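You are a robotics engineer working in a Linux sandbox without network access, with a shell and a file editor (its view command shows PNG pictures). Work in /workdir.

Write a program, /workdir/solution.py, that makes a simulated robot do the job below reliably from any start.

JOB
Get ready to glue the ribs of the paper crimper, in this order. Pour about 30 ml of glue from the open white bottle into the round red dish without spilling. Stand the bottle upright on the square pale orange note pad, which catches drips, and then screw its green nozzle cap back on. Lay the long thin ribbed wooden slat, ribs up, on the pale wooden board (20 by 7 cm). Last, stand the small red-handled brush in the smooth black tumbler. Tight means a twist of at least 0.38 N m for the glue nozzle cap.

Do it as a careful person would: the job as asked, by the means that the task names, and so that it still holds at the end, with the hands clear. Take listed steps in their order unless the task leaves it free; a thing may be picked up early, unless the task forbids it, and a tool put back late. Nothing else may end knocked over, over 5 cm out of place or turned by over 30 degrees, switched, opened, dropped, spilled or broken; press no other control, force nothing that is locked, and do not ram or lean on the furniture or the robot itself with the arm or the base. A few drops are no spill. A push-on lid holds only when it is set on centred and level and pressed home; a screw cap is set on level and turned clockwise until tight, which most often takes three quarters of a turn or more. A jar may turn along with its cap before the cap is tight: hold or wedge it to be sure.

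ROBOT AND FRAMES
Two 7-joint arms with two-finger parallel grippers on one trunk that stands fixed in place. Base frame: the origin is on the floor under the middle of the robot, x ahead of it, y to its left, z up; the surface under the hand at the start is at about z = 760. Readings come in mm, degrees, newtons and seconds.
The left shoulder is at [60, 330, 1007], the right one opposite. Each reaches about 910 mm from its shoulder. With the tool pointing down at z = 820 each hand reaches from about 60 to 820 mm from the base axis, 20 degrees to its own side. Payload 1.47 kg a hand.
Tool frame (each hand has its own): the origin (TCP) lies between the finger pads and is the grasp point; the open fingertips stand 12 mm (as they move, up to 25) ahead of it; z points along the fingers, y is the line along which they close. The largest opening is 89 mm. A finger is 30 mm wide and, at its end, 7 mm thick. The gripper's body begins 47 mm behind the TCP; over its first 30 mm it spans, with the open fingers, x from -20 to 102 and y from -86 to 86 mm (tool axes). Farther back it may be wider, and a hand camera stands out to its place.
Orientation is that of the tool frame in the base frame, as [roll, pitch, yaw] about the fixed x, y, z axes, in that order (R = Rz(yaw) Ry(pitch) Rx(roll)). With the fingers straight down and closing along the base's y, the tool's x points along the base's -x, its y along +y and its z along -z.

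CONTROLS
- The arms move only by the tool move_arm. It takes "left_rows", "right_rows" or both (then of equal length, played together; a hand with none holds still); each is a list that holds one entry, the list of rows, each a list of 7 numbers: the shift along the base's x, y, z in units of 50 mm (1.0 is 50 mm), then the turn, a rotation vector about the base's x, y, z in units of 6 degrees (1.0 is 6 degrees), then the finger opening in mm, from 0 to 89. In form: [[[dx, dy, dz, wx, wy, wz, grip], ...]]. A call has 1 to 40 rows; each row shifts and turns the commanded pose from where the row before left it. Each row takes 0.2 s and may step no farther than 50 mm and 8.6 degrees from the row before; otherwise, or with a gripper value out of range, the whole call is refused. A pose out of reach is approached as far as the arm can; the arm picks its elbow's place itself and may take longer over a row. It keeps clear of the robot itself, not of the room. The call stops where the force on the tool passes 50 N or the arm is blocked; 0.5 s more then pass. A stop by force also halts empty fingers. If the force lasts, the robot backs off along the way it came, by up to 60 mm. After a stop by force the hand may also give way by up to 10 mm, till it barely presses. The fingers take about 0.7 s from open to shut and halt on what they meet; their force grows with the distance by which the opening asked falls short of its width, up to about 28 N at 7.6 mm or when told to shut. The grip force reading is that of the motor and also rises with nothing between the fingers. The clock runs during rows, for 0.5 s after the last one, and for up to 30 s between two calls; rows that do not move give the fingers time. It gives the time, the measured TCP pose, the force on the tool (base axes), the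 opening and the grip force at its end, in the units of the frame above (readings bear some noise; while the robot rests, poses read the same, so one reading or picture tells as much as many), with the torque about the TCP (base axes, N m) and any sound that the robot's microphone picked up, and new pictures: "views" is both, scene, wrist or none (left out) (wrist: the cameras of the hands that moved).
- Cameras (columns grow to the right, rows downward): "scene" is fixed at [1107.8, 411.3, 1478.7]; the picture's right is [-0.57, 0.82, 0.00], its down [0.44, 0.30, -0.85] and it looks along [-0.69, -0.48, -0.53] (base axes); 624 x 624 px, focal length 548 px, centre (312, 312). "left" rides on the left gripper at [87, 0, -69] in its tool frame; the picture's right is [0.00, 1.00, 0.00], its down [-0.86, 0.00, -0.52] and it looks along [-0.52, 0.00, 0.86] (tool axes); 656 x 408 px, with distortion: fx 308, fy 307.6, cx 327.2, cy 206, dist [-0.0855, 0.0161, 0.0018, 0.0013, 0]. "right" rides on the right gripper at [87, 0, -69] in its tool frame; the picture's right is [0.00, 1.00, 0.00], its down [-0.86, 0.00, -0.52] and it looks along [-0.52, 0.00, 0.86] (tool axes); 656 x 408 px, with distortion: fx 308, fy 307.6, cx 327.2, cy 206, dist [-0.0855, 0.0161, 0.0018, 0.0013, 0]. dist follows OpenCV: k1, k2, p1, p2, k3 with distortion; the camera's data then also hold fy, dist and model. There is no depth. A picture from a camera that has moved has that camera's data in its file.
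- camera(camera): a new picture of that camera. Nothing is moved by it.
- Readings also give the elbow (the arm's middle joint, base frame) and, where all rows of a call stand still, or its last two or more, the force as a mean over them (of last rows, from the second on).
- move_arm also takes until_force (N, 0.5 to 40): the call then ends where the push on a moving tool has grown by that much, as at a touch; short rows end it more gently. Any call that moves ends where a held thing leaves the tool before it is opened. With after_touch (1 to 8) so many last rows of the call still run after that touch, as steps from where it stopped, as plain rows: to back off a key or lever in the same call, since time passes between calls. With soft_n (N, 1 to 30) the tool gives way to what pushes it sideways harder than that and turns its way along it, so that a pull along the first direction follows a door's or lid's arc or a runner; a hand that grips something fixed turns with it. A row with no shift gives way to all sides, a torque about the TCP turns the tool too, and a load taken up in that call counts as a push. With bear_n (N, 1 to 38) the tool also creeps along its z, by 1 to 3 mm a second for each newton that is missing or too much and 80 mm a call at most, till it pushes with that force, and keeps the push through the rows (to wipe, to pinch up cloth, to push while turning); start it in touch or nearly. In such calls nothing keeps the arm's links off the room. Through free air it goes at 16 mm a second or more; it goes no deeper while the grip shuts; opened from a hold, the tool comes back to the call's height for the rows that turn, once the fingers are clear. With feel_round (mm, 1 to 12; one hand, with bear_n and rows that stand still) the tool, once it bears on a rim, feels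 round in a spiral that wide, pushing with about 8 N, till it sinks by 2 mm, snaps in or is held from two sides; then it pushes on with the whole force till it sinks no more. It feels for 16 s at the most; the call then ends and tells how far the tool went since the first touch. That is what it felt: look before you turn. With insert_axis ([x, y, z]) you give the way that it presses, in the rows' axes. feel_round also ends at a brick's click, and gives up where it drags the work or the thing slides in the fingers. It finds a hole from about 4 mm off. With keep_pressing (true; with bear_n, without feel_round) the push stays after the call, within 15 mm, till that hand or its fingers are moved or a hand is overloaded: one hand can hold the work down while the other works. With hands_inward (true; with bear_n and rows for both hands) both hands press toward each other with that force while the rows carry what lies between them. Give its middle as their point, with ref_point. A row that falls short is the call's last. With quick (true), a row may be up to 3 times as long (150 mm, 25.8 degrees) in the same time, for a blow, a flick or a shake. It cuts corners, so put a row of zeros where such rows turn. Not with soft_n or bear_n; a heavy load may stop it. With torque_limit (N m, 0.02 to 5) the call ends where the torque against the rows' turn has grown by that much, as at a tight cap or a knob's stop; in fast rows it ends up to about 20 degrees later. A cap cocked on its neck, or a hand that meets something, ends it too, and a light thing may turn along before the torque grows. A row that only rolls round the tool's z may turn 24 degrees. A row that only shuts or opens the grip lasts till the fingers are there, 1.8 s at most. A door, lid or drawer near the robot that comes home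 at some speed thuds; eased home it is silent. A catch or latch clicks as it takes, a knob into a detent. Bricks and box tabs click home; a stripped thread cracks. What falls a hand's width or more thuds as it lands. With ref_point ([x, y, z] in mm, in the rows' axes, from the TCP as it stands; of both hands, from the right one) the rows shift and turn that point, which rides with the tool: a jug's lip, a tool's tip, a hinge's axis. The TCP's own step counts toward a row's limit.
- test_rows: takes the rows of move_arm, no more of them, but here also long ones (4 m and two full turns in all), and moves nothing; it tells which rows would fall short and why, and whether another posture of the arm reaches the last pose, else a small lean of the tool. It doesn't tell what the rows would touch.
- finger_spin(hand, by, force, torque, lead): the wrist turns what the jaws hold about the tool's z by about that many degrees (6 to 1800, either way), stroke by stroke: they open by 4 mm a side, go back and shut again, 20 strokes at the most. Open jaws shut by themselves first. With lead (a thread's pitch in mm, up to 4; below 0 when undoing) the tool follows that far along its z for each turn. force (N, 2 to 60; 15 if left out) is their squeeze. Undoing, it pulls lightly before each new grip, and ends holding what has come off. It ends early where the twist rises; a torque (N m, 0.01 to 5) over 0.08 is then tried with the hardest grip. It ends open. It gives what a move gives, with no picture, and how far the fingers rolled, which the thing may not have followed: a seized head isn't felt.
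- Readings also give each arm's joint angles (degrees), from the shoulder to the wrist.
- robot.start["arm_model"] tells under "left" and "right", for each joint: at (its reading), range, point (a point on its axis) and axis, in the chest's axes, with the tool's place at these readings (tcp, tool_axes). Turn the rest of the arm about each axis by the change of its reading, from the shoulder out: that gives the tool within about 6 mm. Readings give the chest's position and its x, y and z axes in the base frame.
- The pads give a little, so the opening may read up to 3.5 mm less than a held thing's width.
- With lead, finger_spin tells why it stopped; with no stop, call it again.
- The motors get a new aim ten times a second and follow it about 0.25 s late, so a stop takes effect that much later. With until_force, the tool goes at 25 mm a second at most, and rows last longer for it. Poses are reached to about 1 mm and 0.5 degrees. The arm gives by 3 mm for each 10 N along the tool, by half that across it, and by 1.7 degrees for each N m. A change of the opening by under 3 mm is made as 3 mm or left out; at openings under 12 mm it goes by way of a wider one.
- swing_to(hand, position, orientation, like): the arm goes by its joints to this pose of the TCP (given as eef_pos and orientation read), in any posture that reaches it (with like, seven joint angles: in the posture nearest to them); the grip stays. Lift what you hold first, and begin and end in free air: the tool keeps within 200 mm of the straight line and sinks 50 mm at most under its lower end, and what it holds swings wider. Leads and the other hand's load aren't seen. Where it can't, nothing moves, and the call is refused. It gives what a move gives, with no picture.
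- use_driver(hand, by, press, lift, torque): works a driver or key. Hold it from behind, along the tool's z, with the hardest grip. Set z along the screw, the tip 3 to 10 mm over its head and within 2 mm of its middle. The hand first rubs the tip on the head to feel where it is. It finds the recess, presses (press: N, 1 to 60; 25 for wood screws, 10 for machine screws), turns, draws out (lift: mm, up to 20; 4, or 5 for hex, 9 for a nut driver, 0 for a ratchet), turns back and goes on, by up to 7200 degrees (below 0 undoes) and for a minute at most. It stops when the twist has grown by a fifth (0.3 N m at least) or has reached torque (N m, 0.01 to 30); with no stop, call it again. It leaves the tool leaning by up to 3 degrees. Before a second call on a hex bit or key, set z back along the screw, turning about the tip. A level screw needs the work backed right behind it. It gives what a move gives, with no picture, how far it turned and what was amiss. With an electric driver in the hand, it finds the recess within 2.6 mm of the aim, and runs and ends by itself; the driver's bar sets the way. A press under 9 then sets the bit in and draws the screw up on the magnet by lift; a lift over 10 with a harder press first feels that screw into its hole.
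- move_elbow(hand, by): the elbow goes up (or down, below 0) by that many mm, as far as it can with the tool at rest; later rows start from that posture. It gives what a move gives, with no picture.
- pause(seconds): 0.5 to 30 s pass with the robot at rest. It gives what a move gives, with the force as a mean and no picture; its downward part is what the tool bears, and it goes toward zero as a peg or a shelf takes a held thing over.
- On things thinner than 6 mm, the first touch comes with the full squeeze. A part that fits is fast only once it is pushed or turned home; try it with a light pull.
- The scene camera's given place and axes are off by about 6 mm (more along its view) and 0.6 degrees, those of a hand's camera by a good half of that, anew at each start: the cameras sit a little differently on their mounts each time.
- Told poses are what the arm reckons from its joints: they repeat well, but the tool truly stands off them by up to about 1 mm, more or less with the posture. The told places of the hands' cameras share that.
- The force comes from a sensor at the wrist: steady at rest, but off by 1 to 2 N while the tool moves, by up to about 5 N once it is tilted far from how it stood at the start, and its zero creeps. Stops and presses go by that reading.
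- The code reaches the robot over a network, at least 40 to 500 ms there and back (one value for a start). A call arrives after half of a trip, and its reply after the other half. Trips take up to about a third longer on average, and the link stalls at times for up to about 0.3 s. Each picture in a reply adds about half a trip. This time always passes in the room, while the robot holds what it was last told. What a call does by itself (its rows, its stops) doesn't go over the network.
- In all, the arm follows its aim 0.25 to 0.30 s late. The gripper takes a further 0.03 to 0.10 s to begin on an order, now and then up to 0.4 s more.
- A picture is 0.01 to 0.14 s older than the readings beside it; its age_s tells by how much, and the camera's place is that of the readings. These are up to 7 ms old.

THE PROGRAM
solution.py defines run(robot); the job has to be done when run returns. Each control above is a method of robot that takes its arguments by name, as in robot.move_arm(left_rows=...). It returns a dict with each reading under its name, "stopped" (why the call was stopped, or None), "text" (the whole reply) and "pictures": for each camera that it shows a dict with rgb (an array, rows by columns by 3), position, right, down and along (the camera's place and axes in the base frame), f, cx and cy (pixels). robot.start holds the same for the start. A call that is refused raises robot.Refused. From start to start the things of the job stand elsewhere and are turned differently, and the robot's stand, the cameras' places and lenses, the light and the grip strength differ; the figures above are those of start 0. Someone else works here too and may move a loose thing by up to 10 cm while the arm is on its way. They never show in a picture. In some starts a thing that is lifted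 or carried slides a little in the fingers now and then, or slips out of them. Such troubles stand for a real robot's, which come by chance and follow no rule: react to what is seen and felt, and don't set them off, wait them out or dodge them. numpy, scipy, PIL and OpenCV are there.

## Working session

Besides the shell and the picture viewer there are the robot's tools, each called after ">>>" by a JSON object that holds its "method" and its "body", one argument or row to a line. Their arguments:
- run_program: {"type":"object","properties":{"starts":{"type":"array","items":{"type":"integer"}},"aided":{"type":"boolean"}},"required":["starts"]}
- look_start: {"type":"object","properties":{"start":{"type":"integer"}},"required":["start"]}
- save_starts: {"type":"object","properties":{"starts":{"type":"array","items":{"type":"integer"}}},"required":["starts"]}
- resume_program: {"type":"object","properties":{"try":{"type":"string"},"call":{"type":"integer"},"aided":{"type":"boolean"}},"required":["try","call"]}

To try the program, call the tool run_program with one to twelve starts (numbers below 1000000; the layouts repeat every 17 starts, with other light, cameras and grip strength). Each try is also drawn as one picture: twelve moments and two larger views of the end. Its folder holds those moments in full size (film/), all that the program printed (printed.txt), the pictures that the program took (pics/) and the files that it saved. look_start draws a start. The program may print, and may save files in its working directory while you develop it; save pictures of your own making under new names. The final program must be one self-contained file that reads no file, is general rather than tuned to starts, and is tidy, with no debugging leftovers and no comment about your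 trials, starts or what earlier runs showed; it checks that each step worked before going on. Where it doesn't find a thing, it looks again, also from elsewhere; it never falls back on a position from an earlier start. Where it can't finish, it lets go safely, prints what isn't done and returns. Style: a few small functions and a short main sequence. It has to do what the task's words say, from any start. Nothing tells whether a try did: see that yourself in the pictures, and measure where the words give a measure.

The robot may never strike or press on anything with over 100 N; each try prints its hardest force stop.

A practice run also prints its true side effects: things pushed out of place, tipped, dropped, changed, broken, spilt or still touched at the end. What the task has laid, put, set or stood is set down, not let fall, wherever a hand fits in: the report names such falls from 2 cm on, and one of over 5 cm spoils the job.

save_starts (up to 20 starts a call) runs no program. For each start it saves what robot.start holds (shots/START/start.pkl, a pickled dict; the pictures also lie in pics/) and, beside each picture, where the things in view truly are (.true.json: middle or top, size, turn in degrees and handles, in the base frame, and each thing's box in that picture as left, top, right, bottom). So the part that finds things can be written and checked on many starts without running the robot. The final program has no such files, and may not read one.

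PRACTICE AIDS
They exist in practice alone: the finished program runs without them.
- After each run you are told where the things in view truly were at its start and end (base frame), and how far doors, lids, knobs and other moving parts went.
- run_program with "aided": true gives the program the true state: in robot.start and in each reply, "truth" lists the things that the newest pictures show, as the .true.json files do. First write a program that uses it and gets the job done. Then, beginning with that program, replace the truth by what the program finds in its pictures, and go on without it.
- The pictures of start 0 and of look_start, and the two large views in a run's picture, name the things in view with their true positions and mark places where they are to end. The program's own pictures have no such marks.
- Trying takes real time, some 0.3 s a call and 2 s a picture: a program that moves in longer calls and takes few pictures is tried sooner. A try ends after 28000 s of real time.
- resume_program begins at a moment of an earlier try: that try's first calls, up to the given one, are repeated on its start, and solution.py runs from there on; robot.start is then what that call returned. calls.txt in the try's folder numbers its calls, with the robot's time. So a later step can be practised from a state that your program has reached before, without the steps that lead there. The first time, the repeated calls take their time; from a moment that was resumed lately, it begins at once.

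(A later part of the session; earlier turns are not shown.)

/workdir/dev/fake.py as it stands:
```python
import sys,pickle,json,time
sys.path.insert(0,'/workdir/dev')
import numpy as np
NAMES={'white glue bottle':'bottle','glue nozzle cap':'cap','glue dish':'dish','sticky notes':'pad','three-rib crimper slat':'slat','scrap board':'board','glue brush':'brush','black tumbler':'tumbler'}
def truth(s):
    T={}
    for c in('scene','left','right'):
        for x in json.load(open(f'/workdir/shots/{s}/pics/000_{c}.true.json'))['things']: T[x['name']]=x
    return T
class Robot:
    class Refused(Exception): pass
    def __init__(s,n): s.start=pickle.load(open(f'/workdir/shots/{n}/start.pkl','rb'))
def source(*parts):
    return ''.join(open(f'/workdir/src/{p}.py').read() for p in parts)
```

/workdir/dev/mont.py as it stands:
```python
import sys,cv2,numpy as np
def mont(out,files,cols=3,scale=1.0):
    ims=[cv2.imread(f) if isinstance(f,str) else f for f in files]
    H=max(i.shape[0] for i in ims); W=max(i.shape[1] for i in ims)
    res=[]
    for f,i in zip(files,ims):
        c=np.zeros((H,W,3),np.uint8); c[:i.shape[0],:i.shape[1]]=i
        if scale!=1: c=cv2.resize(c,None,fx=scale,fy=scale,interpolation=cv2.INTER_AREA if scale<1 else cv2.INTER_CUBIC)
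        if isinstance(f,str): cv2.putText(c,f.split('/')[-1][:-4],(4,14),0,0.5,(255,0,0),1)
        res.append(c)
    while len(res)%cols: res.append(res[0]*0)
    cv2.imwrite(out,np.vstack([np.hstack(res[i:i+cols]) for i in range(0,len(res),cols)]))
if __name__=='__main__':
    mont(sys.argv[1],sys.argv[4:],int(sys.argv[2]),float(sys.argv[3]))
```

```bash
cd /workdir && cat src/z_dev.py src/x3.py src/x4.py b.sh dev/r.py dev/ed.py; ls dev runs; cat runs/013_start105/log.txt | cut -c1-200 | tail -n +60 | head -120
```

```text
# ================= development logging
import pickle, sys, time, traceback
NAMES={'white glue bottle':'bottle','glue nozzle cap':'cap','glue dish':'dish','sticky notes':'pad','three-rib crimper slat':'slat','scrap board':'board','glue brush':'brush','black tumbler':'tumbler'}
LOG=[]; TRUTH={}; STATE={}
def _note(rep):
    t=rep.get('truth')
    if t:
        for x in (t['things'] if isinstance(t,dict) else t): TRUTH[NAMES.get(x['name'],x['name'])]=dict(x,when=len(LOG))
def _stack(depth=2):
    f=sys._getframe(depth); out=[]
    while f and f.f_code.co_name not in('attempt','_run','run'):
        if f.f_code.co_name[0] not in '_<': out.append(f.f_code.co_name)
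        f=f.f_back
    return '/'.join(out[::-1])
def _r(x,n=1): return np.round(np.asarray(x,float),n).tolist()
TEXT=open('log.txt','w'); _print=print
def say(*a): _print(f"[{STATE.get('n',0):3d} t={STATE['bot'].reading['time']:6.1f}]",*a,file=TEXT,flush=True)
def print(*a): _print(f"[{STATE.get('n',0)}]",*a); _print(*a,file=TEXT,flush=True)
_call,_view,_refine,_find,_amount,_plans,_run=Bot.call,Bot.view,refine,find,glue_amount,Bot.plans,run
def _logged_call(self,control,**a):
    STATE['bot']=self; self.reading.pop('truth',None)
    try: _call(self,control,**a)
    except Trouble as e: STATE['n']=STATE.get('n',0)+1; say('REFUSED',_stack(),e); raise
    STATE['n']=STATE.get('n',0)+1; r=self.reading; _note(r)
    if control=='camera': return
    h=a.get('hand') or ('left' if 'left_rows' in a else 'right')
    extra=[l for l in r['text'].split('\n') if l and not l.startswith(('left','right','time','chest','stopped','taken'))]
    where=_stack()
    if r['stopped'] or extra or where.endswith('jaws') and not self.grip[h] or 'stroke' in where and a.get('bear_n') or a.get('feel_round'):
        say(where,h,r[h+'_eef_pos'],r[h+'_orientation'],'F',r[h+'_contact_force'],'T',r[h+'_torque'],'w',r[h+'_width'],(r['stopped'] or '').split('): ')[-1][:(200 if a.get('feel_round') else 32)],*extra)
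def _logged_view(self,hand):
    v=_view(self,hand)
    LOG.append(dict(n=STATE['n'],tag=_stack(),hand=hand,position=v.position.copy(),tool=tuple(self.pose(hand)),width=self.width(hand),time=self.reading['time'],
        truth={k:dict(x) for k,x in TRUTH.items()},things={k:tuple(p) for k,p in self.things.items()},held={k:(x.hand,tuple(x.grasp)) for k,x in self.held.items()},fits=[]))
    return v
CENTRE={'bottle':63,'cap':23,'dish':23,'pad':5,'slat':2.5,'board':6,'brush':5,'tumbler':62.5}
def _err(name,pose):
    if name not in TRUTH: return ''
    t=TRUTH[name]; c=pose.place(np.array([[0,0,CENTRE[name]]]))[0]
    tilt=np.degrees(np.arccos(np.clip(pose.axes[2,2],-1,1)))
    return f"err {_r(c-t['centre'])} yaw {wrap(pose.yaw-t['yaw'],YAWS.get(name,(1e-3,))[0]):.0f} tilt {tilt:.0f}/{t['tilt']}"+(' (old)' if t['when']<len(LOG)-1 else '')
def _logged_refine(views,model,pose,reach,*a,**k):
    fit=_refine(views,model,pose,reach,*a,**k); caller=sys._getframe(1).f_code.co_name
    if caller not in('find','polish','view'):
        name=next((n for n,m in MODELS.items() if m is model),'dish' if model is RIM else 'bottle')
        d=pose.inverse()@fit.pose
        LOG[-1]['fits'].append((name,tuple(pose),tuple(fit.pose),fit.score,fit.count))
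        if caller!='meter_out': say(_stack(),name,f'score {fit.score:.2f}/{fit.count:.0f} moved',_r(d.position),_r(turn_between(np.eye(3),d.axes),0),_err(name,fit.pose))
        else: STATE['rim']=f'rim {fit.score:.2f} {_r(fit.pose.position)}'
    return fit
def _logged_find(views,name,*a,**k):
    fit=_find(views,name,*a,**k); say('find',name,f'score {fit.score:.2f}/{fit.count:.0f}',_r(fit.pose.position,0),_r(fit.pose.yaw,0),_err(name,fit.pose)); return fit
def _logged_amount(view,dish):
    a=_amount(view,dish); b=STATE['bot']; up=b.where('bottle').axes[2,2]
    say(f'glue {a:.1f} tilt {np.degrees(np.arccos(up)):.1f}',STATE.get('rim'),TRUTH.get('bottle',{}).get('tilt','')); return a
def _logged_plans(self,*a,**k):
    STATE['bot']=self; p=_plans(self,*a,**k); w=_stack()
    if 'go_to' not in w or p[0].cost>2: say(w,f'plan {p[0].cost:.1f}',p[0].hand,{n:int(v) for n,v in p[0].choice.items()},_r(p[0].first,0))
    return p
Bot.call,Bot.view,refine,find,glue_amount,Bot.plans=_logged_call,_logged_view,_logged_refine,_logged_find,_logged_amount,_logged_plans
ROUNDS=4
def run(robot):
    _note(robot.start)
    try: _run(robot)
    except Exception: print(traceback.format_exc())
    pickle.dump(LOG,open('log.pkl','wb'))

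STOP=23.5
def run(robot):
    bot=Bot(robot); STATE['bot']=bot; _note(robot.start)
    for n in MODELS:
        x=TRUTH[n]; bot.things[n]=Pose(np.array([*x['centre'][:2],TABLE]),upright(x['yaw']))
    for h in HANDS: park(bot,h)
    route, options = bottle_route(bot, True); hand, choice = take(bot, "bottle", route, options, count=1500, into="dish")
    dish=bot.things['dish']; spout=choice['spout']; aim=Pose(dish.position+0*level(spout),dish.axes)
    def tip(t,lift=0,turn=6,at=aim): bot.move(hand,pouring(at,spout,t).raised(lift)@bot.held['bottle'].grasp,step=25,turn=turn)
    def look():
        v=bot.view(hand); d=_refine([v],RIM,dish,(4,4,2,0,0,0),16).pose; return glue_amount(v,d)
    if STOP:
        bot.move(hand,route(**choice).carry[1],step=25,turn=6); tip(55,40); tip(72); t=72
        while t<100:
            t+=0.7; tip(t,turn=0.1)
            if look()>STOP: break
        tip(65); bot.call('pause',seconds=2); look(); tip(75); look(); tip(55); look(); tip(55,40)
    dump=Pose(np.array([390,25,TABLE+40.]),dish.axes)
    tip(55,20,at=dump)
    for t in (80,95,110,120,130):
        try: tip(t,at=dump,turn=3)
        except Trouble as e: print(e)
    bot.call('pause',seconds=10); bot.view(hand); print(TRUTH['bottle'])
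    pickle.dump(LOG,open('log.pkl','wb'))

DOSE=-5
#!/bin/bash
cd /workdir; ./build.sh a_geometry b_planner c_vision d_bot e_routes f_steps "$@"
import sys,glob,pickle,time; sys.path.insert(0,'/workdir/dev')
from fake import source
from mont import mont
import cam
exec(source('a_geometry','b_planner','c_vision','d_bot','e_routes','f_steps'))
np.set_printoptions(precision=2,suppress=True,linewidth=170)
def load(run):
    d=glob.glob(f'/workdir/runs/{run}*')[0]; L=pickle.load(open(d+'/log.pkl','rb')); F=sorted(glob.glob(d+'/pics/*.png'))
    F=[f for f in F if not f.split('/')[-1].startswith('000_')]
    assert len(F)==len(L),(len(F),len(L))
    for e,f in zip(L,F): e['file']=f; e['tool']=Pose(*e['tool'])
    return L
def view(e): return View(cam.load(e['file'][:-4]),e['position'],e['tool'],e['width'])
def lab(e):
    im=cv2.imread(e['file']); cv2.putText(im,f"{e['n']} {e['tag'][-45:]} {e['hand']}",(4,18),0,0.6,(255,0,0),2); return im
def draw(v,items,size=None,text='',crop=True):
    im=v.rgb[:,:,::-1].clip(0,255).astype(np.uint8); im[np.isnan(v.veil)]//=2; im[np.isnan(v.veil),0]+=60; H,W=im.shape[:2]; P=[]
    for model,pose in items:
        eye=pose[1].T@(v.position-pose[0]); s=((eye-model.point)*model.front).sum(1)>0; b=((eye-model.point)*model.back).sum(1)>0
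        P.append(v.project(pose[0]+model.point[s!=b]@pose[1].T))
    px=np.vstack(P); ok=(px[:,0]>0)&(px[:,0]<W)&(px[:,1]>0)&(px[:,1]<H); size=size or 300
    if not ok.any(): return np.zeros((size,size,3),np.uint8)
    lo,hi=px[ok].min(0),px[ok].max(0); c=(lo+hi)/2; half=(hi-lo).max()/2+14; k=size/2/half
    out=cv2.warpAffine(im,np.array([[k,0,size/2-k*c[0]],[0,k,size/2-k*c[1]]]),(size,size),flags=cv2.INTER_CUBIC)
    for pts,col in zip(P,[(255,0,255),(0,0,255),(255,255,0)]):
        for p in pts: cv2.circle(out,tuple(((p-c)*k*16+size*8).astype(int)),22,col,-1,cv2.LINE_AA,4)
    cv2.putText(out,text,(3,14),0,0.45,(255,255,255),3);cv2.putText(out,text,(3,14),0,0.45,(0,0,0),1); return out
if __name__=='__main__':
    L=load(sys.argv[1]); pat=sys.argv[2].split(',')
    sel=[e for e in L if any((p.isdigit() and e['n']==int(p)) or (not p.isdigit() and p in e['tag']) for p in pat)]
    mont('/workdir/my/m.png',[lab(e) for e in sel],int(sys.argv[3]),float(sys.argv[4]))
def sub(path, *pairs):
    path='/workdir/src/'+path+'.py'; s=open(path).read()
    for a,b in pairs:
        assert s.count(a)==1,(path,a,s.count(a))
        s=s.replace(a,b)
    open(path,'w').write(s)
def cut(path,start,end,new):
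    path='/workdir/src/'+path+'.py'; s=open(path).read()
    i=s.index(start); j=s.index(end,i) if end else len(s)
    open(path,'w').write(s[:i]+new+s[j:])
dev:
base.py
c1.py
c2.py
c3.py
cam.py
chk.py
e1.py
e2.py
e3.py
e4.py
ed.py
f1.py
f2.py
fake.py
g1.py
g2.py
kin.py
lg.py
mont.py
p1.py
p2.py
p3.py
p4.py
p5.py
p6.py
r.py
s1.py
t1.py
t2.py
t3.py
v0.py
v1.py
v10.py
v2.py
v3.py
v4.py
v5.py
v6.py
v7.py
v8.py
v9.py

runs:
002_start0
003_start8
004_start12
005_start12
006_start22
006_start23
007_start34
007_start35
007_start36
007_start37
007_start38
007_start41
007_start42
007_start43
007_start44
007_start45
007_start46
007_start47
008_start0
009_start0
010_start0
011_start0
012_start102
012_start103
012_start104
012_start105
013_start105
013_start106
013_start107
013_start108
013_start109
013_start110
[ 74 t= 113.9] screw_cap/tighten/stroke/jaws right [456.0, 168.6, 910.8] [-179.6, 0.0, 103.3] F [-0.4, 0.1, 0.6] T [-0.02, 0.02, 0.0] w 29.1 
[ 75 t= 118.3] screw_cap/tighten/stroke/move right [457.0, 168.6, 909.7] [-179.7, 0.0, 12.7] F [-0.1, -0.7, 4.7] T [0.17, 0.07, 0.02] w 29.1 
[ 78 t= 124.1] screw_cap/tighten/stroke/jaws right [455.0, 168.7, 907.7] [179.5, 0.0, 103.1] F [1.9, 0.4, 0.5] T [0.01, -0.04, 0.0] w 29.4 
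[ 79 t= 128.5] screw_cap/tighten/stroke/move right [456.6, 167.8, 906.6] [-179.9, -0.3, 12.6] F [3.0, -0.2, 5.3] T [-0.12, -0.07, 0.02] w 29.4 
[ 82 t= 134.5] screw_cap/tighten/stroke/jaws right [454.6, 167.7, 908.9] [179.8, 0.2, 103.0] F [2.3, 0.3, 0.1] T [0.06, -0.1, 0.0] w 29.1 
[ 83 t= 139.0] screw_cap/tighten/stroke/move right [455.9, 168.3, 907.9] [-179.8, -0.3, 24.5] F [0.7, 0.3, 0.9] T [0.05, 0.01, -0.19] w 29.1 the torque grew by the amount as
[ 86 t= 143.9] screw_cap/tighten/stroke/jaws right [455.7, 167.6, 911.2] [180.0, -0.1, 102.9] F [-1.4, -0.3, 0.3] T [-0.01, -0.02, 0.01] w 29.1 
[ 87 t= 145.1] screw_cap/tighten/stroke/move right [456.0, 167.5, 911.2] [-179.9, -0.1, 100.8] F [-0.9, 0.2, 0.4] T [0.02, 0.01, -0.18] w 29.1 the torque grew by the amount as
[ 95 t= 155.3] screw_cap/watch bottle score 0.40/70 moved [-2.5, -1.0, 0.0] [0.0, 0.0, -2.0] err [-1.6, -1.7, 0.0] yaw 1 tilt 0/0
[ 96 t= 155.3] screw_cap/watch cap score 0.44/30 moved [-11.8, -0.1, 0.0] [0.0, 0.0, 2.0] err [-7.2, -9.1, 0.0] yaw -0 tilt 0/0
Beginning again: the cap is not where it was.
[118 t= 182.1] find pad score 0.63/174 [456.0, 167.0, 760.0] 84.0 err [0.9, 1.1, 0.0] yaw 0 tilt 0/0
[118 t= 182.1] find board score 0.51/150 [612.0, -299.0, 760.0] 89.0 err [1.5, -0.9, -0.0] yaw -0 tilt 0/0
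[118 t= 182.1] find dish score 0.65/149 [456.0, 306.0, 760.0] 0.0 err [-0.3, 2.3, 0.0] yaw -0 tilt 0/0
[118 t= 182.1] find tumbler score 0.76/92 [587.0, -120.0, 760.0] 0.0 err [1.0, 0.9, -0.5] yaw -0 tilt 0/0
[118 t= 182.1] find bottle score 0.30/271 [593.0, 178.0, 760.0] -259.0 err [135.9, 10.9, -10.0] yaw 45 tilt 0/0
[118 t= 182.1] find bottle score 0.40/247 [455.0, 169.0, 770.0] 56.0 err [-1.7, 1.9, 0.0] yaw 0 tilt 0/0
[118 t= 182.1] find cap score 0.32/69 [483.0, 442.0, 760.0] 0.0 err [26.4, 275.4, -124.0] yaw -0 tilt 0/0
[118 t= 182.1] find cap score 0.58/67 [456.0, 169.0, 884.0] 0.0 err [-0.7, 1.9, 0.0] yaw -0 tilt 0/0
[118 t= 182.1] find slat score 0.71/210 [732.0, -294.0, 760.0] 80.0 err [1.2, -0.1, 0.5] yaw 0 tilt 0/0
[118 t= 182.1] find slat score 0.14/183 [658.0, -301.0, 772.0] 44.0 err [-73.2, -7.1, 12.5] yaw -36 tilt 0/0
[118 t= 182.1] find brush score 0.73/113 [520.0, -258.0, 760.0] -254.0 err [1.5, -0.4, 0.0] yaw 0 tilt 0/0
[118 t= 182.1] survey bottle score 0.30/243 moved [0.5, -1.0, 0.0] [0.0, 0.0, -2.0] err [-0.6, 1.7, 0.0] yaw -1 tilt 0/0
[118 t= 182.1] lay_slat/take/swing plan 3.2 right {'side': 0, 'along': -10, 'lean': 0, 'end': 0, 'slide': -20, 'height': 30} [21.0, 18.0, -22.0, 89.0, 7.0, 75.0, -82.0]
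[120 t= 202.5] lay_slat/take/seize/watch slat score 0.65/57 moved [2.5, 1.6, 0.0] [0.0, 0.0, -0.0] err [0.0, 2.7, 0.5] yaw 0 tilt 0/0
[122 t= 205.3] lay_slat/take/seize/watch slat score 0.74/63 moved [-1.2, -0.4, 0.0] [0.0, 0.0, 0.0] err [0.2, 1.5, 0.5] yaw 0 tilt 0/0
[124 t= 206.6] lay_slat/take/seize/watch slat score 0.73/61 moved [-0.2, -0.2, 0.0] [0.0, 0.0, -0.0] err [0.4, 1.3, 0.5] yaw 0 tilt 0/0
[126 t= 207.8] lay_slat/take/seize/watch slat score 0.73/61 moved [-0.6, 0.3, 0.0] [0.0, 0.0, 0.0] err [-0.0, 0.7, 0.5] yaw 0 tilt 0/0
[129 t= 212.9] lay_slat/take/seize/touch_down/move right [729.6, -303.6, 784.7] [179.8, 0.0, 80.2] F [-0.2, -0.2, 0.5] T [0.04, 0.01, 0.0] w 35.5 the force on the tool changed by
[130 t= 213.9] lay_slat/take/seize/jaws right [729.6, -303.4, 785.2] [179.9, 0.0, 80.3] F [-1.1, 0.3, 1.8] T [-0.02, 0.02, 0.0] w 19.5 
[132 t= 215.0] lay_slat/take/regard slat score 0.61/58 moved [-2.0, -0.2, -2.4] [0.0, 0.0, 0.0] err [-0.7, -1.2, -2.4] yaw 0 tilt 0/0
[132 t= 215.0] lay_slat/take/regard slat score 0.63/58 moved [-2.4, -0.2, 0.1] [-0.0, -1.0, -0.0] err [-0.8, -1.6, 0.1] yaw 0 tilt 1/0
[134 t= 217.0] lay_slat/regard slat score 0.58/58 moved [-2.4, -0.1, -1.0] [0.0, 0.0, 0.0] err [-0.5, -3.4, -3.0] yaw -0 tilt 0/0
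[134 t= 217.0] lay_slat/regard slat score 0.61/58 moved [-1.6, -0.0, 1.1] [-0.0, -1.0, 0.0] err [-0.6, -2.6, -0.9] yaw -0 tilt 1/0
[135 t= 217.0] lay_slat/watch board score 0.22/33 moved [7.8, 22.6, 0.0] [0.0, 0.0, -0.0] err [-20.9, 7.3, -0.0] yaw -0 tilt 0/0
Beginning again: the board is not where it was.
[147 t= 232.9] survey/go_to/swing plan 9.3 left {'heading': -20} [78.0, 19.0, -6.0, 89.0, -26.0, 55.0, 64.0]
[148 t= 232.9] REFUSED survey/go_to/swing/begin swing_to was refused: it found no way there; nothing moved
[149 t= 232.9] REFUSED survey/go_to/swing/begin swing_to was refused: it found no way there; nothing moved
[150 t= 232.9] REFUSED survey/go_to/swing/begin swing_to was refused: it found no way there; nothing moved
[151 t= 232.9] REFUSED survey/go_to/swing/begin swing_to was refused: it found no way there; nothing moved
[152 t= 232.9] REFUSED survey/go_to/swing/begin swing_to was refused: it found no way there; nothing moved
[153 t= 232.9] REFUSED survey/go_to/swing/begin swing_to was refused: it found no way there; nothing moved
[154 t= 232.9] REFUSED survey/go_to/swing/begin swing_to was refused: it found no way there; nothing moved
[155 t= 232.9] REFUSED survey/go_to/swing/begin swing_to was refused: it found no way there; nothing moved
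[156 t= 235.8] find pad score 0.54/160 [455.0, 170.0, 760.0] 83.0 err [-0.2, 3.6, 0.0] yaw -1 tilt 0/0
[156 t= 235.8] find board score 0.47/92 [610.0, -293.0, 760.0] 89.0 err [0.4, 4.7, 0.0] yaw -0 tilt 0/0
[156 t= 235.8] find dish score 0.65/152 [456.0, 307.0, 760.0] 0.0 err [-0.3, 2.7, 0.0] yaw -0 tilt 0/0
[156 t= 235.8] find tumbler score 0.73/73 [585.0, -117.0, 760.0] 0.0 err [-0.8, 3.9, -0.5] yaw -0 tilt 0/0
[156 t= 235.8] find bottle score 0.44/26 [799.0, -253.0, 760.0] 71.0 err [342.4, -420.1, -10.0] yaw 15 tilt 0/0
[156 t= 235.8] find bottle score 0.42/250 [456.0, 170.0, 770.0] 50.0 err [-1.5, 3.2, 0.0] yaw -6 tilt 0/0
[156 t= 235.8] find cap score 0.32/68 [483.0, 442.0, 760.0] 0.0 err [25.5, 275.1, -124.0] yaw -0 tilt 0/0
[156 t= 235.8] find cap score 0.62/75 [456.0, 169.0, 884.0] 0.0 err [-1.3, 1.8, 0.0] yaw -0 tilt 0/0
[156 t= 235.8] find brush score 0.59/68 [519.0, -254.0, 760.0] -254.0 err [-0.3, 3.6, 0.0] yaw 0 tilt 0/0
[156 t= 235.8] survey bottle score 0.37/253 moved [0.1, -0.4, 0.0] [0.0, 0.0, -0.0] err [-1.1, 3.1, 0.0] yaw -6 tilt 0/0
[156 t= 235.8] lay_slat/take plan 3.4 right {'side': 180, 'along': 10, 'lean': 0, 'end': 0, 'slide': -20, 'height': 30} [15.0, 15.0, -17.0, 91.0, 5.0, 74.0, -92.0]
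[158 t= 249.1] lay_slat/take/regard slat score 0.61/58 moved [0.6, -0.0, 0.1] [0.0, 0.0, 0.0] err [-0.4, -2.8, -2.6] yaw -0 tilt 0/0
[158 t= 249.1] lay_slat/take/regard slat score 0.63/58 moved [-0.2, -0.0, 1.1] [-0.0, -1.0, 0.0] err [-0.4, -3.6, -1.6] yaw -0 tilt 1/0
[160 t= 250.2] lay_slat/regard slat score 0.59/58 moved [-0.2, -0.1, -0.0] [0.0, 0.0, 0.0] err [-0.0, -3.5, -2.9] yaw 0 tilt 0/0
[160 t= 250.2] lay_slat/regard slat score 0.60/58 moved [0.3, -0.1, 1.1] [-0.0, -1.0, 0.0] err [-0.1, -3.0, -1.8] yaw 0 tilt 1/0
[161 t= 250.2] lay_slat/watch board score 0.23/33 moved [2.1, 22.5, 0.0] [0.0, 0.0, 0.0] err [-22.0, 7.2, 0.0] yaw 0 tilt 0/0
Beginning again: the board is not where it was.
[165 t= 255.5] unload/put_back/take plan 2.6 right {'turn': -50} [17.0, 15.0, -19.0, 92.0, 5.0, 74.0, -92.0]
[167 t= 256.7] unload/put_back/take/regard slat score 0.59/58 moved [-0.0, 0.1, -0.1] [0.0, 0.0, 0.0] err [0.0, -3.7, -3.0] yaw 0 tilt 0/0
[167 t= 256.7] unload/put_back/take/regard slat score 0.59/58 moved [0.5, 0.2, 0.6] [-0.0, -0.0, -0.0] err [-0.0, -3.1, -2.2] yaw 0 tilt 1/0
[168 t= 260.9] unload/put_back/move right [726.2, -296.2, 841.7] [-180.0, 0.0, 30.3] F [0.0, -0.1, 0.6] T [0.02, 0.0, 0.0] w 0.0 the held thing left the tool; th heard: thud
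Putting the slat back: the right hand has lost what it held.
[190 t= 289.6] find pad score 0.68/173 [456.0, 167.0, 760.0] 85.0 err [0.7, 0.7, -0.0] yaw 1 tilt 0/0
[190 t= 289.6] find board score 0.46/152 [611.0, -296.0, 760.0] 89.0 err [1.1, 1.7, -0.0] yaw 0 tilt 0/0
[190 t= 289.6] find dish score 0.66/156 [456.0, 306.0, 760.0] 0.0 err [-0.1, 2.3, -0.0] yaw -0 tilt 0/0
[190 t= 289.6] find tumbler score 0.76/91 [587.0, -119.0, 760.0] 0.0 err [0.8, 1.9, -0.5] yaw -0 tilt 0/0
[190 t= 289.6] find bottle score 0.39/232 [453.0, 170.0, 760.0] 50.0 err [-3.7, 3.4, -10.0] yaw -6 tilt 0/0
[190 t= 289.6] find bottle score 0.41/232 [455.0, 169.0, 770.0] 60.0 err [-1.9, 1.8, -0.0] yaw 4 tilt 0/0
[190 t= 289.6] find cap score 0.38/67 [479.0, 447.0, 760.0] 0.0 err [21.8, 279.7, -124.0] yaw -0 tilt 0/0
[190 t= 289.6] find cap score 0.64/66 [456.0, 169.0, 884.0] 0.0 err [-0.6, 2.2, -0.0] yaw -0 tilt 0/0
[190 t= 289.6] find slat score 0.62/166 [738.0, -294.0, 760.0] 32.0 err [2.6, -1.6, -7.5] yaw 1 tilt 0/3
[190 t= 289.6] find slat score 0.40/157 [678.0, -319.0, 772.0] 32.0 err [-57.4, -26.8, 4.5] yaw 1 tilt 0/3
[190 t= 289.6] find brush score 0.72/113 [520.0, -258.0, 760.0] -254.0 err [1.4, -0.2, -0.0] yaw 0 tilt 0/0
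[190 t= 289.6] survey bottle score 0.32/232 moved [0.6, -1.0, 0.0] [0.0, 0.0, -1.0] err [-0.7, 1.8, -0.0] yaw 3 tilt 0/0
[190 t= 289.6] lay_slat/take/swing plan 3.6 right {'side': 0, 'along': 0, 'lean': 0, 'end': 0, 'slide': -20, 'height': 30} [4.0, 17.0, 0.0, 89.0, -0.0, 75.0, -28.0]
[192 t= 311.3] lay_slat/take/seize/watch slat score 0.62/39 moved [-3.9, 2.0, 0.0] [0.0, 0.0, -1.0] err [-1.8, -1.9, -7.5] yaw 0 tilt 0/3
[194 t= 314.1] lay_slat/take/seize/watch slat score 0.74/67 moved [-9.6, 0.8, 0.0] [0.0, 0.0, -0.0] err [-10.5, -6.2, -7.5] yaw -0 tilt 0/3
Beginning again: the slat is not where it was.
Not done: lay the slat on the board; stand the brush in the tumbler
```

```bash
cd /workdir/dev && export OMP_NUM_THREADS=1 OPENBLAS_NUM_THREADS=1 && python r.py 013_start105 95,96,120,126,132,135,192,194 3 0.75; ls ../runs/013_start105 ../runs/013_start105/film; grep -h "board score\|Beginning\|Putting" ../runs/013_start1{06,07,08,09,10}/log.txt | grep -v "find board" | cut -c1-170
```

```text
../runs/013_start105:
calls.txt
film
film.png
log.pkl
log.txt
pics
printed.txt
solution.py

../runs/013_start105/film:
00_0s.png
01_18s.png
02_52s.png
03_64s.png
04_81s.png
05_99s.png
06_118s.png
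07_148s.png
08_176s.png
09_214s.png
10_263s.png
11_326s.png
Beginning again: the cap is not where it was.
[133 t= 215.3] lay_slat/watch board score 0.08/48 moved [2.0, -1.2, 0.0] [0.0, 0.0, -1.0] err [2.8, 3.1, 0.0] yaw -1 tilt 0/0
Beginning again: the board is not where it was.
[155 t= 260.4] lay_slat/watch board score 0.14/48 moved [0.6, -2.2, 0.0] [0.0, 0.0, -1.0] err [3.3, 2.0, 0.0] yaw -2 tilt 0/0
Beginning again: the board is not where it was.
[200 t= 334.7] lay_slat/watch board score 0.06/48 moved [-2.9, -6.2, 0.0] [0.0, 0.0, 3.0] err [4.8, -4.0, 0.0] yaw 3 tilt 0/0
Beginning again: the board is not where it was.
[116 t= 214.8] lay_slat/watch board score 0.24/48 moved [-0.9, 13.4, 0.0] [0.0, 0.0, -1.0] err [-10.4, 1.3, 0.0] yaw -1 tilt 0/0
Beginning again: the board is not where it was.
Beginning again: the slat has slipped out.
Beginning again: the slat is not where it was.
Beginning again: the slat is not where it was.
Beginning again: the left hand has lost what it held.
Beginning again: the pad is not where it was.
Beginning again: the right hand did not arrive .
Beginning again: the bottle is not where it was.
Beginning again: the cap is not where it was.
[136 t= 224.9] lay_slat/watch board score 0.17/27 moved [0.8, 1.0, 0.0] [0.0, 0.0, -0.0] err [-0.1, 1.1, 0.0] yaw -1 tilt 0/0
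Beginning again: the board is not where it was.
[156 t= 269.8] lay_slat/watch board score 0.22/27 moved [-3.4, -1.0, 0.0] [0.0, 0.0, -1.0] err [-0.6, -4.7, 0.0] yaw -1 tilt 0/0
Beginning again: the board is not where it was.
Putting the slat back: no way was found that is in reach and clear.
[176 t= 298.0] lay_slat/watch board score 0.21/27 moved [-2.4, -0.3, 0.0] [0.0, 0.0, -0.0] err [-0.1, -3.3, -0.0] yaw -0 tilt 0/0
Beginning again: the board is not where it was.
Putting the slat back: no way was found that is in reach and clear.
Putting the slat back: no way was found that is in reach and clear.
[116 t= 186.9] lay_slat/watch board score 0.04/36 moved [-1.6, -1.8, 0.0] [0.0, 0.0, -0.0] err [-0.7, -1.1, 0.0] yaw -0 tilt 0/0
Beginning again: the board is not where it was.
[138 t= 230.4] lay_slat/watch board score 0.07/35 moved [-11.0, 1.1, 0.0] [0.0, 0.0, -1.0] err [5.3, -7.4, 0.0] yaw -1 tilt 0/0
Beginning again: the board is not where it was.
[183 t= 305.6] lay_slat/watch board score 0.01/37 moved [-0.1, -2.3, 0.0] [0.0, 0.0, -0.0] err [-2.4, 0.1, 0.0] yaw -0 tilt 0/0
Beginning again: the board is not where it was.
Beginning again: no way was found that is in reach and clear.
```

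View /workdir/my/m.png

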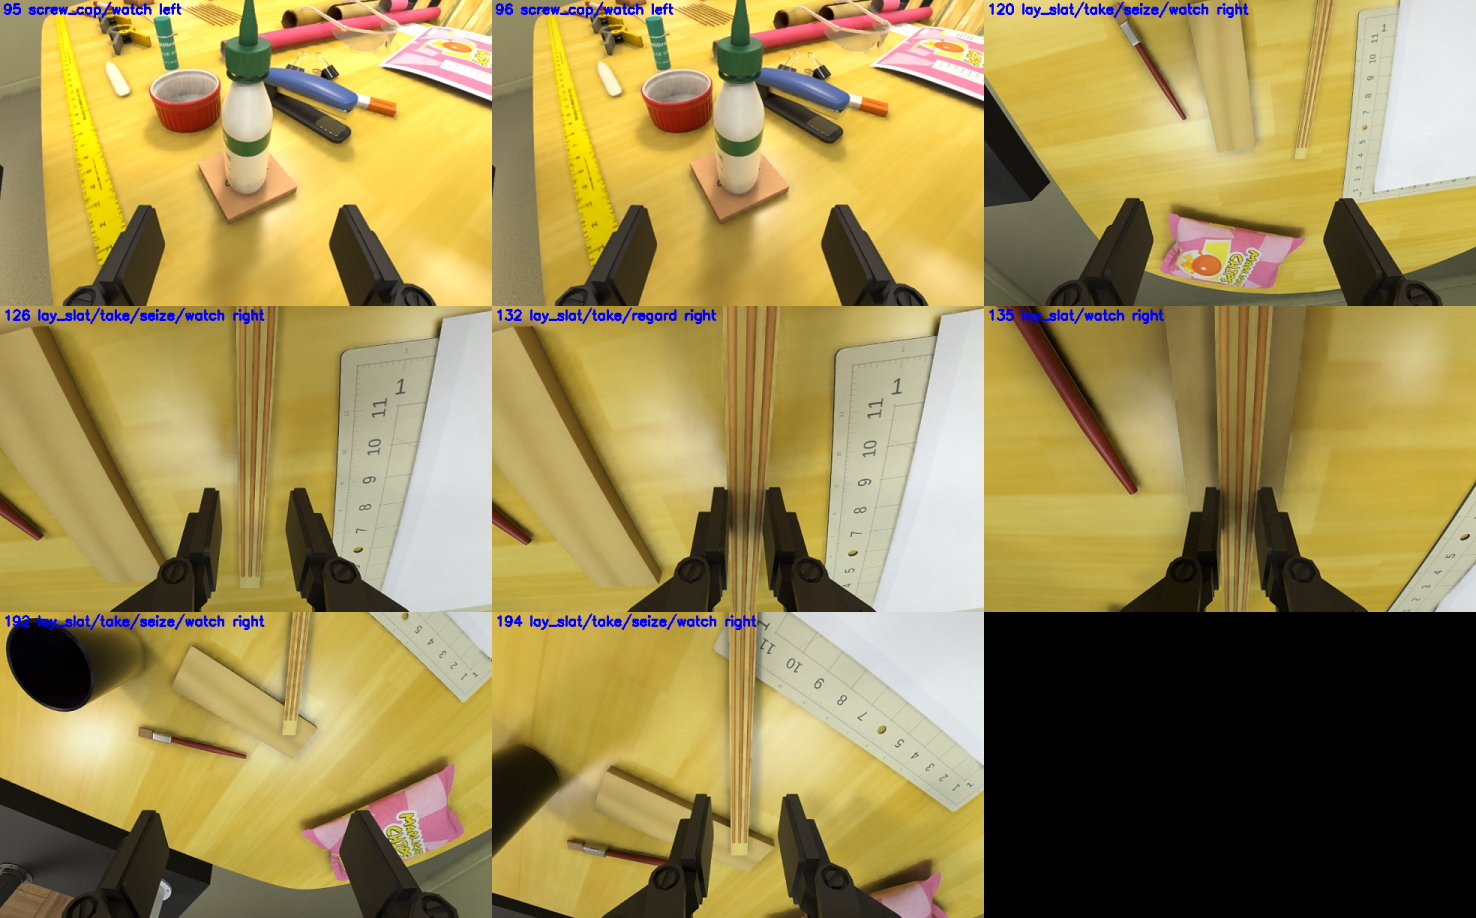

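```bash
cd /workdir && grep -v "find \|stroke/jaws" runs/013_start108/log.txt | cut -c1-210 | head -90; cat runs/013_start108/printed.txt | tail -30 | cut -c1-400
```

```text
[ 14 t=  22.0] survey bottle score 0.64/199 moved [-0.1, 0.1, 0.0] [0.0, 0.0, -1.0] err [0.7, 0.0, 0.0] yaw -9 tilt 0/0
[ 14 t=  22.0] stand_bottle/take/swing plan 0.7 left {'side': 180, 'skew': -5, 'pitch': 30, 'spout': 20, 'stand': -100} [4.0, -37.0, -20.0, 157.0, 51.0, 72.0, -115.0]
[ 16 t=  43.9] stand_bottle/take/seize/watch bottle score 0.61/80 moved [0.8, 0.3, 0.0] [0.0, 0.0, -0.0] err [0.2, 0.7, 0.0] yaw -9 tilt 0/0
[ 18 t=  46.1] stand_bottle/take/seize/watch bottle score 0.56/78 moved [0.3, 0.1, 0.0] [0.0, 0.0, 0.0] err [0.0, 1.0, 0.0] yaw -9 tilt 0/0
[ 20 t=  47.7] stand_bottle/take/seize/watch bottle score 0.43/79 moved [-0.0, -0.7, 0.0] [0.0, 0.0, 1.0] err [0.6, 1.1, 0.0] yaw -8 tilt 0/0
[ 22 t=  49.1] stand_bottle/take/seize/watch bottle score 0.53/76 moved [-0.4, 0.3, 0.0] [0.0, 0.0, -1.0] err [0.5, 0.7, 0.0] yaw -9 tilt 0/0
[ 24 t=  52.7] stand_bottle/take/seize/jaws left [367.8, 136.9, 816.1] [-180.0, -60.0, -80.5] F [-0.2, 0.2, 0.3] T [0.03, 0.0, -0.01] w 39.2 
[ 25 t=  54.4] stand_bottle/take/move left [367.5, 137.1, 923.7] [-179.9, -59.9, -80.4] F [0.0, 0.3, 0.4] T [0.01, 0.01, -0.02] w 0.0 the held thing left the tool; th
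Beginning again: the left hand has lost what it held.
[ 47 t=  84.6] survey bottle score 0.62/199 moved [0.1, -0.1, 0.0] [0.0, 0.0, 5.0] err [0.5, 0.0, 0.0] yaw -8 tilt 0/0
[ 47 t=  84.6] stand_bottle/take/swing plan 0.6 left {'side': 180, 'skew': 0, 'pitch': 30, 'spout': -120, 'stand': -130} [11.0, -41.0, -25.0, 159.0, 49.0, 66.0, -111.0]
[ 49 t= 103.6] stand_bottle/take/seize/watch bottle score 0.61/79 moved [1.4, -1.5, 0.0] [0.0, 0.0, 2.0] err [1.7, 1.7, 0.0] yaw -7 tilt 0/0
[ 51 t= 105.8] stand_bottle/take/seize/watch bottle score 0.57/79 moved [-0.3, 1.2, 0.0] [0.0, 0.0, 1.0] err [0.6, 1.1, 0.0] yaw -5 tilt 0/0
[ 53 t= 107.4] stand_bottle/take/seize/watch bottle score 0.43/81 moved [-0.3, 0.1, 0.0] [0.0, 0.0, -2.0] err [0.6, 0.8, 0.0] yaw -8 tilt 0/0
[ 55 t= 108.8] stand_bottle/take/seize/watch bottle score 0.52/76 moved [0.0, -0.2, 0.0] [0.0, 0.0, 2.0] err [0.8, 0.9, 0.0] yaw -6 tilt 0/0
[ 57 t= 112.3] stand_bottle/take/seize/jaws left [370.0, 132.9, 816.4] [180.0, -60.2, -76.7] F [0.0, 0.1, 0.2] T [0.02, 0.0, -0.01] w 39.5 
[ 59 t= 114.5] stand_bottle/take/regard bottle score 0.45/69 moved [0.2, 0.9, 1.5] [0.0, 0.0, 0.0] err [0.2, 1.2, 2.1] yaw -6 tilt 0/0
[ 59 t= 114.5] stand_bottle/take/regard bottle score 0.46/69 moved [-1.0, 0.6, 0.3] [-0.0, 0.0, -0.0] err [0.7, 0.4, 0.9] yaw -6 tilt 0/0
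[ 60 t= 118.4] stand_bottle/stand_by/swing plan 1.1 right {'heading': 140, 'pitch': 40, 'distance': 330} [121.0, -96.0, -96.0, 104.0, -17.0, 93.0, -95.0]
[ 62 t= 121.4] stand_bottle/watch pad score 0.53/40 moved [-0.0, 2.2, 0.0] [0.0, 0.0, 0.0] err [-0.6, 1.7, 0.0] yaw 1 tilt 0/0
[ 63 t= 121.4] stand_bottle/regard bottle score 0.48/69 moved [-0.6, -0.5, -1.4] [0.0, 0.0, 0.0] err [1.0, 0.6, -0.1] yaw -5 tilt 0/0
[ 63 t= 121.4] stand_bottle/regard bottle score 0.48/69 moved [1.0, -0.6, -2.1] [0.0, -1.0, 0.0] err [1.5, 1.0, -0.8] yaw -5 tilt 1/0
[ 65 t= 127.4] stand_bottle/touch_down/move left [256.3, -18.5, 826.6] [-179.7, -60.3, -130.3] F [-0.3, 0.1, 0.4] T [0.06, -0.05, 0.03] w 39.5 the force on the tool changed by
[ 66 t= 127.4] stand_bottle/watch pad score 0.20/40 moved [-1.0, -1.3, 0.0] [0.0, 0.0, -2.0] err [0.2, 0.3, 0.0] yaw -1 tilt 0/0
Beginning again: the pad is not where it was.
[ 81 t= 152.2] stand_bottle/take plan 0.0 left {'side': 0, 'skew': 0, 'pitch': 25, 'spout': -110, 'stand': -150} [42.0, -12.0, -10.0, 137.0, 59.0, 78.0, -124.0]
[ 83 t= 162.1] stand_bottle/take/regard bottle score 0.48/69 moved [0.1, 0.0, -0.5] [0.0, 0.0, 0.0] err [1.2, 0.6, -0.7] yaw -5 tilt 0/0
[ 83 t= 162.1] stand_bottle/take/regard bottle score 0.47/69 moved [0.9, 0.0, 0.0] [0.0, -0.0, 0.0] err [1.4, 0.9, -0.2] yaw -5 tilt 1/0
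[ 84 t= 164.9] stand_bottle/stand_by/swing plan 1.1 right {'heading': 130, 'pitch': 40, 'distance': 330} [109.0, -80.0, -104.0, 120.0, -5.0, 81.0, -106.0]
[ 86 t= 168.2] stand_bottle/watch pad score 0.55/40 moved [-0.4, -0.7, 0.0] [0.0, 0.0, -1.0] err [-0.3, 0.6, 0.0] yaw 0 tilt 0/0
[ 87 t= 168.2] stand_bottle/regard bottle score 0.46/69 moved [-0.1, 0.1, 0.5] [0.0, 0.0, 0.0] err [1.0, 0.2, 0.2] yaw -5 tilt 0/0
[ 87 t= 168.2] stand_bottle/regard bottle score 0.46/69 moved [1.6, 0.0, -0.9] [0.0, -1.0, -0.0] err [1.5, 0.4, -1.2] yaw -5 tilt 1/0
[ 89 t= 174.4] stand_bottle/touch_down/move left [257.3, -19.8, 826.3] [-179.6, -60.2, -150.2] F [0.0, 0.2, 0.4] T [0.02, -0.05, 0.04] w 39.5 the force on the tool changed by
[ 90 t= 174.4] stand_bottle/watch pad score 0.35/40 moved [0.0, 0.0, 0.0] [0.0, 0.0, 1.0] err [-0.3, 0.6, 0.0] yaw 2 tilt 0/0
[ 93 t= 177.8] stand_bottle/watch bottle score 0.36/79 moved [1.3, -0.2, 0.0] [0.0, 0.0, -1.0] err [2.2, 0.9, 0.0] yaw -5 tilt 0/0
[ 97 t= 187.2] screw_cap/plan_holds plan 6.8 left {'side': 0, 'skew': -5, 'pitch': 15} [50.0, 39.0, 71.0, 106.0, -69.0, 136.0, 153.0]
[ 97 t= 187.2] screw_cap/plan_holds plan 1.9 left {'side': 180, 'skew': 15, 'pitch': 15} [-14.0, 9.0, 27.0, 122.0, 54.0, 101.0, -137.0]
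[ 97 t= 187.2] screw_cap/plan_holds plan 0.6 right {'side': 180} [140.0, -55.0, -57.0, 127.0, -44.0, 91.0, 8.0]
[ 97 t= 187.2] screw_cap/plan_holds plan 7.5 right {'side': 0, 'skew': -5, 'pitch': 15} [13.0, 82.0, 132.0, 171.0, -93.0, 155.0, 132.0]
[ 97 t= 187.2] screw_cap/plan_holds plan 0.6 left {'side': 180} [71.0, -15.0, -10.0, 125.0, -3.0, 70.0, -48.0]
[ 97 t= 187.2] screw_cap/plan_holds plan 12.5 right {'side': 180, 'skew': -15, 'pitch': 18} [14.0, 64.0, 51.0, 45.0, 9.0, 139.0, -122.0]
[ 97 t= 187.2] screw_cap/plan_holds plan 3.0 left {'side': 0} [75.0, -15.0, -13.0, 125.0, -3.0, 70.0, -57.0]
[ 97 t= 187.2] screw_cap/take/swing plan 0.2 right {'heading': 40} [45.0, 1.0, -2.0, 109.0, 0.0, 70.0, 4.0]
[ 99 t= 192.1] screw_cap/take/seize/watch cap score 0.52/32 moved [0.9, -1.2, 0.0] [0.0, 0.0, -1.0] err [-1.4, -0.9, 0.0] yaw 0 tilt 0/0
[101 t= 195.1] screw_cap/take/seize/watch cap score 0.54/34 moved [0.6, -0.9, 0.0] [0.0, 0.0, 1.0] err [-0.8, -1.8, 0.0] yaw 0 tilt 0/0
[103 t= 196.7] screw_cap/take/seize/watch cap score 0.54/34 moved [0.3, 0.5, 0.0] [0.0, 0.0, -0.0] err [-0.4, -1.4, 0.0] yaw 0 tilt 0/0
[105 t= 198.3] screw_cap/take/seize/watch cap score 0.56/34 moved [0.2, -0.1, 0.0] [0.0, 0.0, -0.0] err [-0.2, -1.5, 0.0] yaw 0 tilt 0/0
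[107 t= 201.3] screw_cap/take/seize/jaws right [408.9, -1.8, 786.4] [-180.0, 0.1, 39.5] F [-0.1, -0.1, 0.1] T [0.0, -0.02, -0.01] w 29.1 
[109 t= 203.8] screw_cap/take/regard cap score 0.56/34 moved [-0.0, 0.8, 0.4] [0.0, 0.0, 0.0] err [-0.1, -1.7, -0.4] yaw 0 tilt 0/0
[109 t= 203.8] screw_cap/take/regard cap score 0.56/34 moved [0.2, 0.9, 0.6] [-0.0, -0.0, 0.0] err [0.0, -1.6, -0.2] yaw 0 tilt 0/0
[110 t= 206.1] screw_cap/plan_holds plan 6.9 left {'side': 0, 'skew': -5, 'pitch': 18} [48.0, 36.0, 71.0, 107.0, -67.0, 132.0, 152.0]
[110 t= 206.1] screw_cap/plan_holds plan 1.9 left {'side': 180, 'skew': 15, 'pitch': 15} [-14.0, 9.0, 27.0, 122.0, 54.0, 101.0, -137.0]
[110 t= 206.1] screw_cap/plan_holds plan 0.6 right {'side': 180} [88.0, -24.0, -26.0, 131.0, -11.0, 71.0, -22.0]
[112 t= 210.1] screw_cap/seize/watch bottle score 0.39/87 moved [-1.6, 0.7, 0.0] [0.0, 0.0, 1.0] err [0.5, 0.7, 0.0] yaw -5 tilt 0/0
[114 t= 212.6] screw_cap/seize/watch bottle score 0.50/71 moved [1.5, 0.5, 0.0] [0.0, 0.0, 1.0] err [1.5, 1.9, 0.0] yaw -4 tilt 0/0
[116 t= 214.3] screw_cap/seize/watch bottle score 0.44/69 moved [-0.2, -0.4, 0.0] [0.0, 0.0, 2.0] err [1.5, 1.4, 0.0] yaw -2 tilt 0/0
[118 t= 215.9] screw_cap/seize/watch bottle score 0.40/69 moved [-0.4, 0.5, 0.0] [0.0, 0.0, -3.0] err [1.0, 1.6, 0.0] yaw -4 tilt 0/0
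[120 t= 219.1] screw_cap/seize/jaws left [263.8, -12.0, 821.6] [179.5, -75.3, -133.6] F [-0.2, 0.3, 0.3] T [0.02, -0.03, 0.03] w 39.5 
[121 t= 219.1] screw_cap/watch bottle score 0.40/51 moved [1.0, 0.4, 0.0] [0.0, 0.0, 2.0] err [1.7, 1.5, 0.0] yaw -2 tilt 0/0
[121 t= 219.1] screw_cap/swing plan 0.8 right {'side': 180} [84.0, -23.0, -23.0, 130.0, -9.0, 71.0, -25.0]
[124 t= 224.7] screw_cap/set_cap_on/regard cap score 0.55/34 moved [1.1, 0.3, 7.2] [0.0, 0.0, 0.0] err [0.6, -0.2, 1.1] yaw 0 tilt 0/1
[124 t= 224.7] screw_cap/set_cap_on/regard cap score 0.55/34 moved [0.8, 0.2, 6.9] [-0.0, 0.0, -0.0] err [0.4, -0.3, 0.8] yaw 0 tilt 0/1
[124 t= 224.7] screw_cap/set_cap_on bottle score 0.50/48 moved [-3.4, -1.6, 0.0] [0.0, 0.0, 0.0] err [-0.3, -1.7, 0.0] yaw -2 tilt 0/0
[126 t= 226.4] screw_cap/set_cap_on/regard cap score 0.52/34 moved [0.2, 0.6, 0.5] [0.0, 0.0, 0.0] err [0.7, -0.3, 1.6] yaw 0 tilt 0/1
[126 t= 226.4] screw_cap/set_cap_on/regard cap score 0.53/34 moved [0.3, 1.1, 1.2] [-0.0, 2.0, 0.0] err [1.7, 0.2, 2.2] yaw 0 tilt 2/1
[126 t= 226.4] screw_cap/set_cap_on bottle score 0.49/48 moved [0.3, 0.1, 0.0] [0.0, 0.0, 0.0] err [-0.2, -1.5, 0.0] yaw -2 tilt 0/0
[128 t= 229.4] screw_cap/set_cap_on/move right [254.0, -23.5, 915.3] [-179.7, -0.1, 45.5] F [-0.1, -0.1, -0.4] T [0.01, -0.06, 0.0] w 29.1 the force on the tool changed by
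[129 t= 247.4] screw_cap/set_cap_on/move right [248.8, -22.7, 906.0] [179.7, -0.2, 45.3] F [5.8, -4.6, 9.0] T [-0.2, -0.27, 0.0] w 29.1  the right tool went since the first touch: [-5.6, -0.2, 0.1]
Beginning again: the right hand did not arrive .
[155 t= 288.7] survey bottle score 0.46/94 moved [-0.1, -0.1, 0.0] [0.0, 0.0, 0.0] err [1.5, 1.0, -0.0] yaw -2 tilt 0/0
[155 t= 288.7] screw_cap/plan_holds plan 7.9 left {'side': 0, 'skew': -10, 'pitch': 15} [49.0, 39.0, 72.0, 106.0, -69.0, 136.0, 153.0]
[155 t= 288.7] screw_cap/plan_holds plan 1.0 left {'side': 180, 'skew': 10, 'pitch': 15} [-31.0, 11.0, 45.0, 122.0, 52.0, 99.0, -135.0]
[155 t= 288.7] screw_cap/plan_holds plan 0.6 right {'side': 180} [100.0, -27.0, -35.0, 130.0, -16.0, 73.0, -17.0]
[155 t= 288.7] screw_cap/plan_holds plan 7.2 right {'side': 0, 'skew': -10, 'pitch': 18} [40.0, -34.0, 83.0, 156.0, 128.0, -51.0, -43.0]
[155 t= 288.7] screw_cap/plan_holds plan 3.0 left {'side': 180} [60.0, -15.0, 0.0, 125.0, 0.0, 70.0, -50.0]
[155 t= 288.7] screw_cap/plan_holds plan 6.1 right {'side': 180, 'skew': -25, 'pitch': 18} [19.0, 52.0, 24.0, 55.0, 25.0, 136.0, -135.0]
[155 t= 288.7] screw_cap/plan_holds plan 3.0 left {'side': 0} [60.0, -15.0, 0.0, 125.0, 0.0, 70.0, -65.0]
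[157 t= 313.9] screw_cap/seize/watch bottle score 0.10/86 moved [-1.5, 0.8, 0.0] [0.0, 0.0, 1.0] err [-0.2, 0.8, -0.0] yaw -1 tilt 0/0
Beginning again: the bottle is not where it was.
Not done: screw the cap on tight; lay the slat on the board; stand the brush in the tumbler
[25] Beginning again: the left hand has lost what it held.
[66] Beginning again: the pad is not where it was.
[131] Beginning again: the right hand did not arrive .
[157] Beginning again: the bottle is not where it was.
[164] Not done: screw the cap on tight; lay the slat on the board; stand the brush in the tumbler
```

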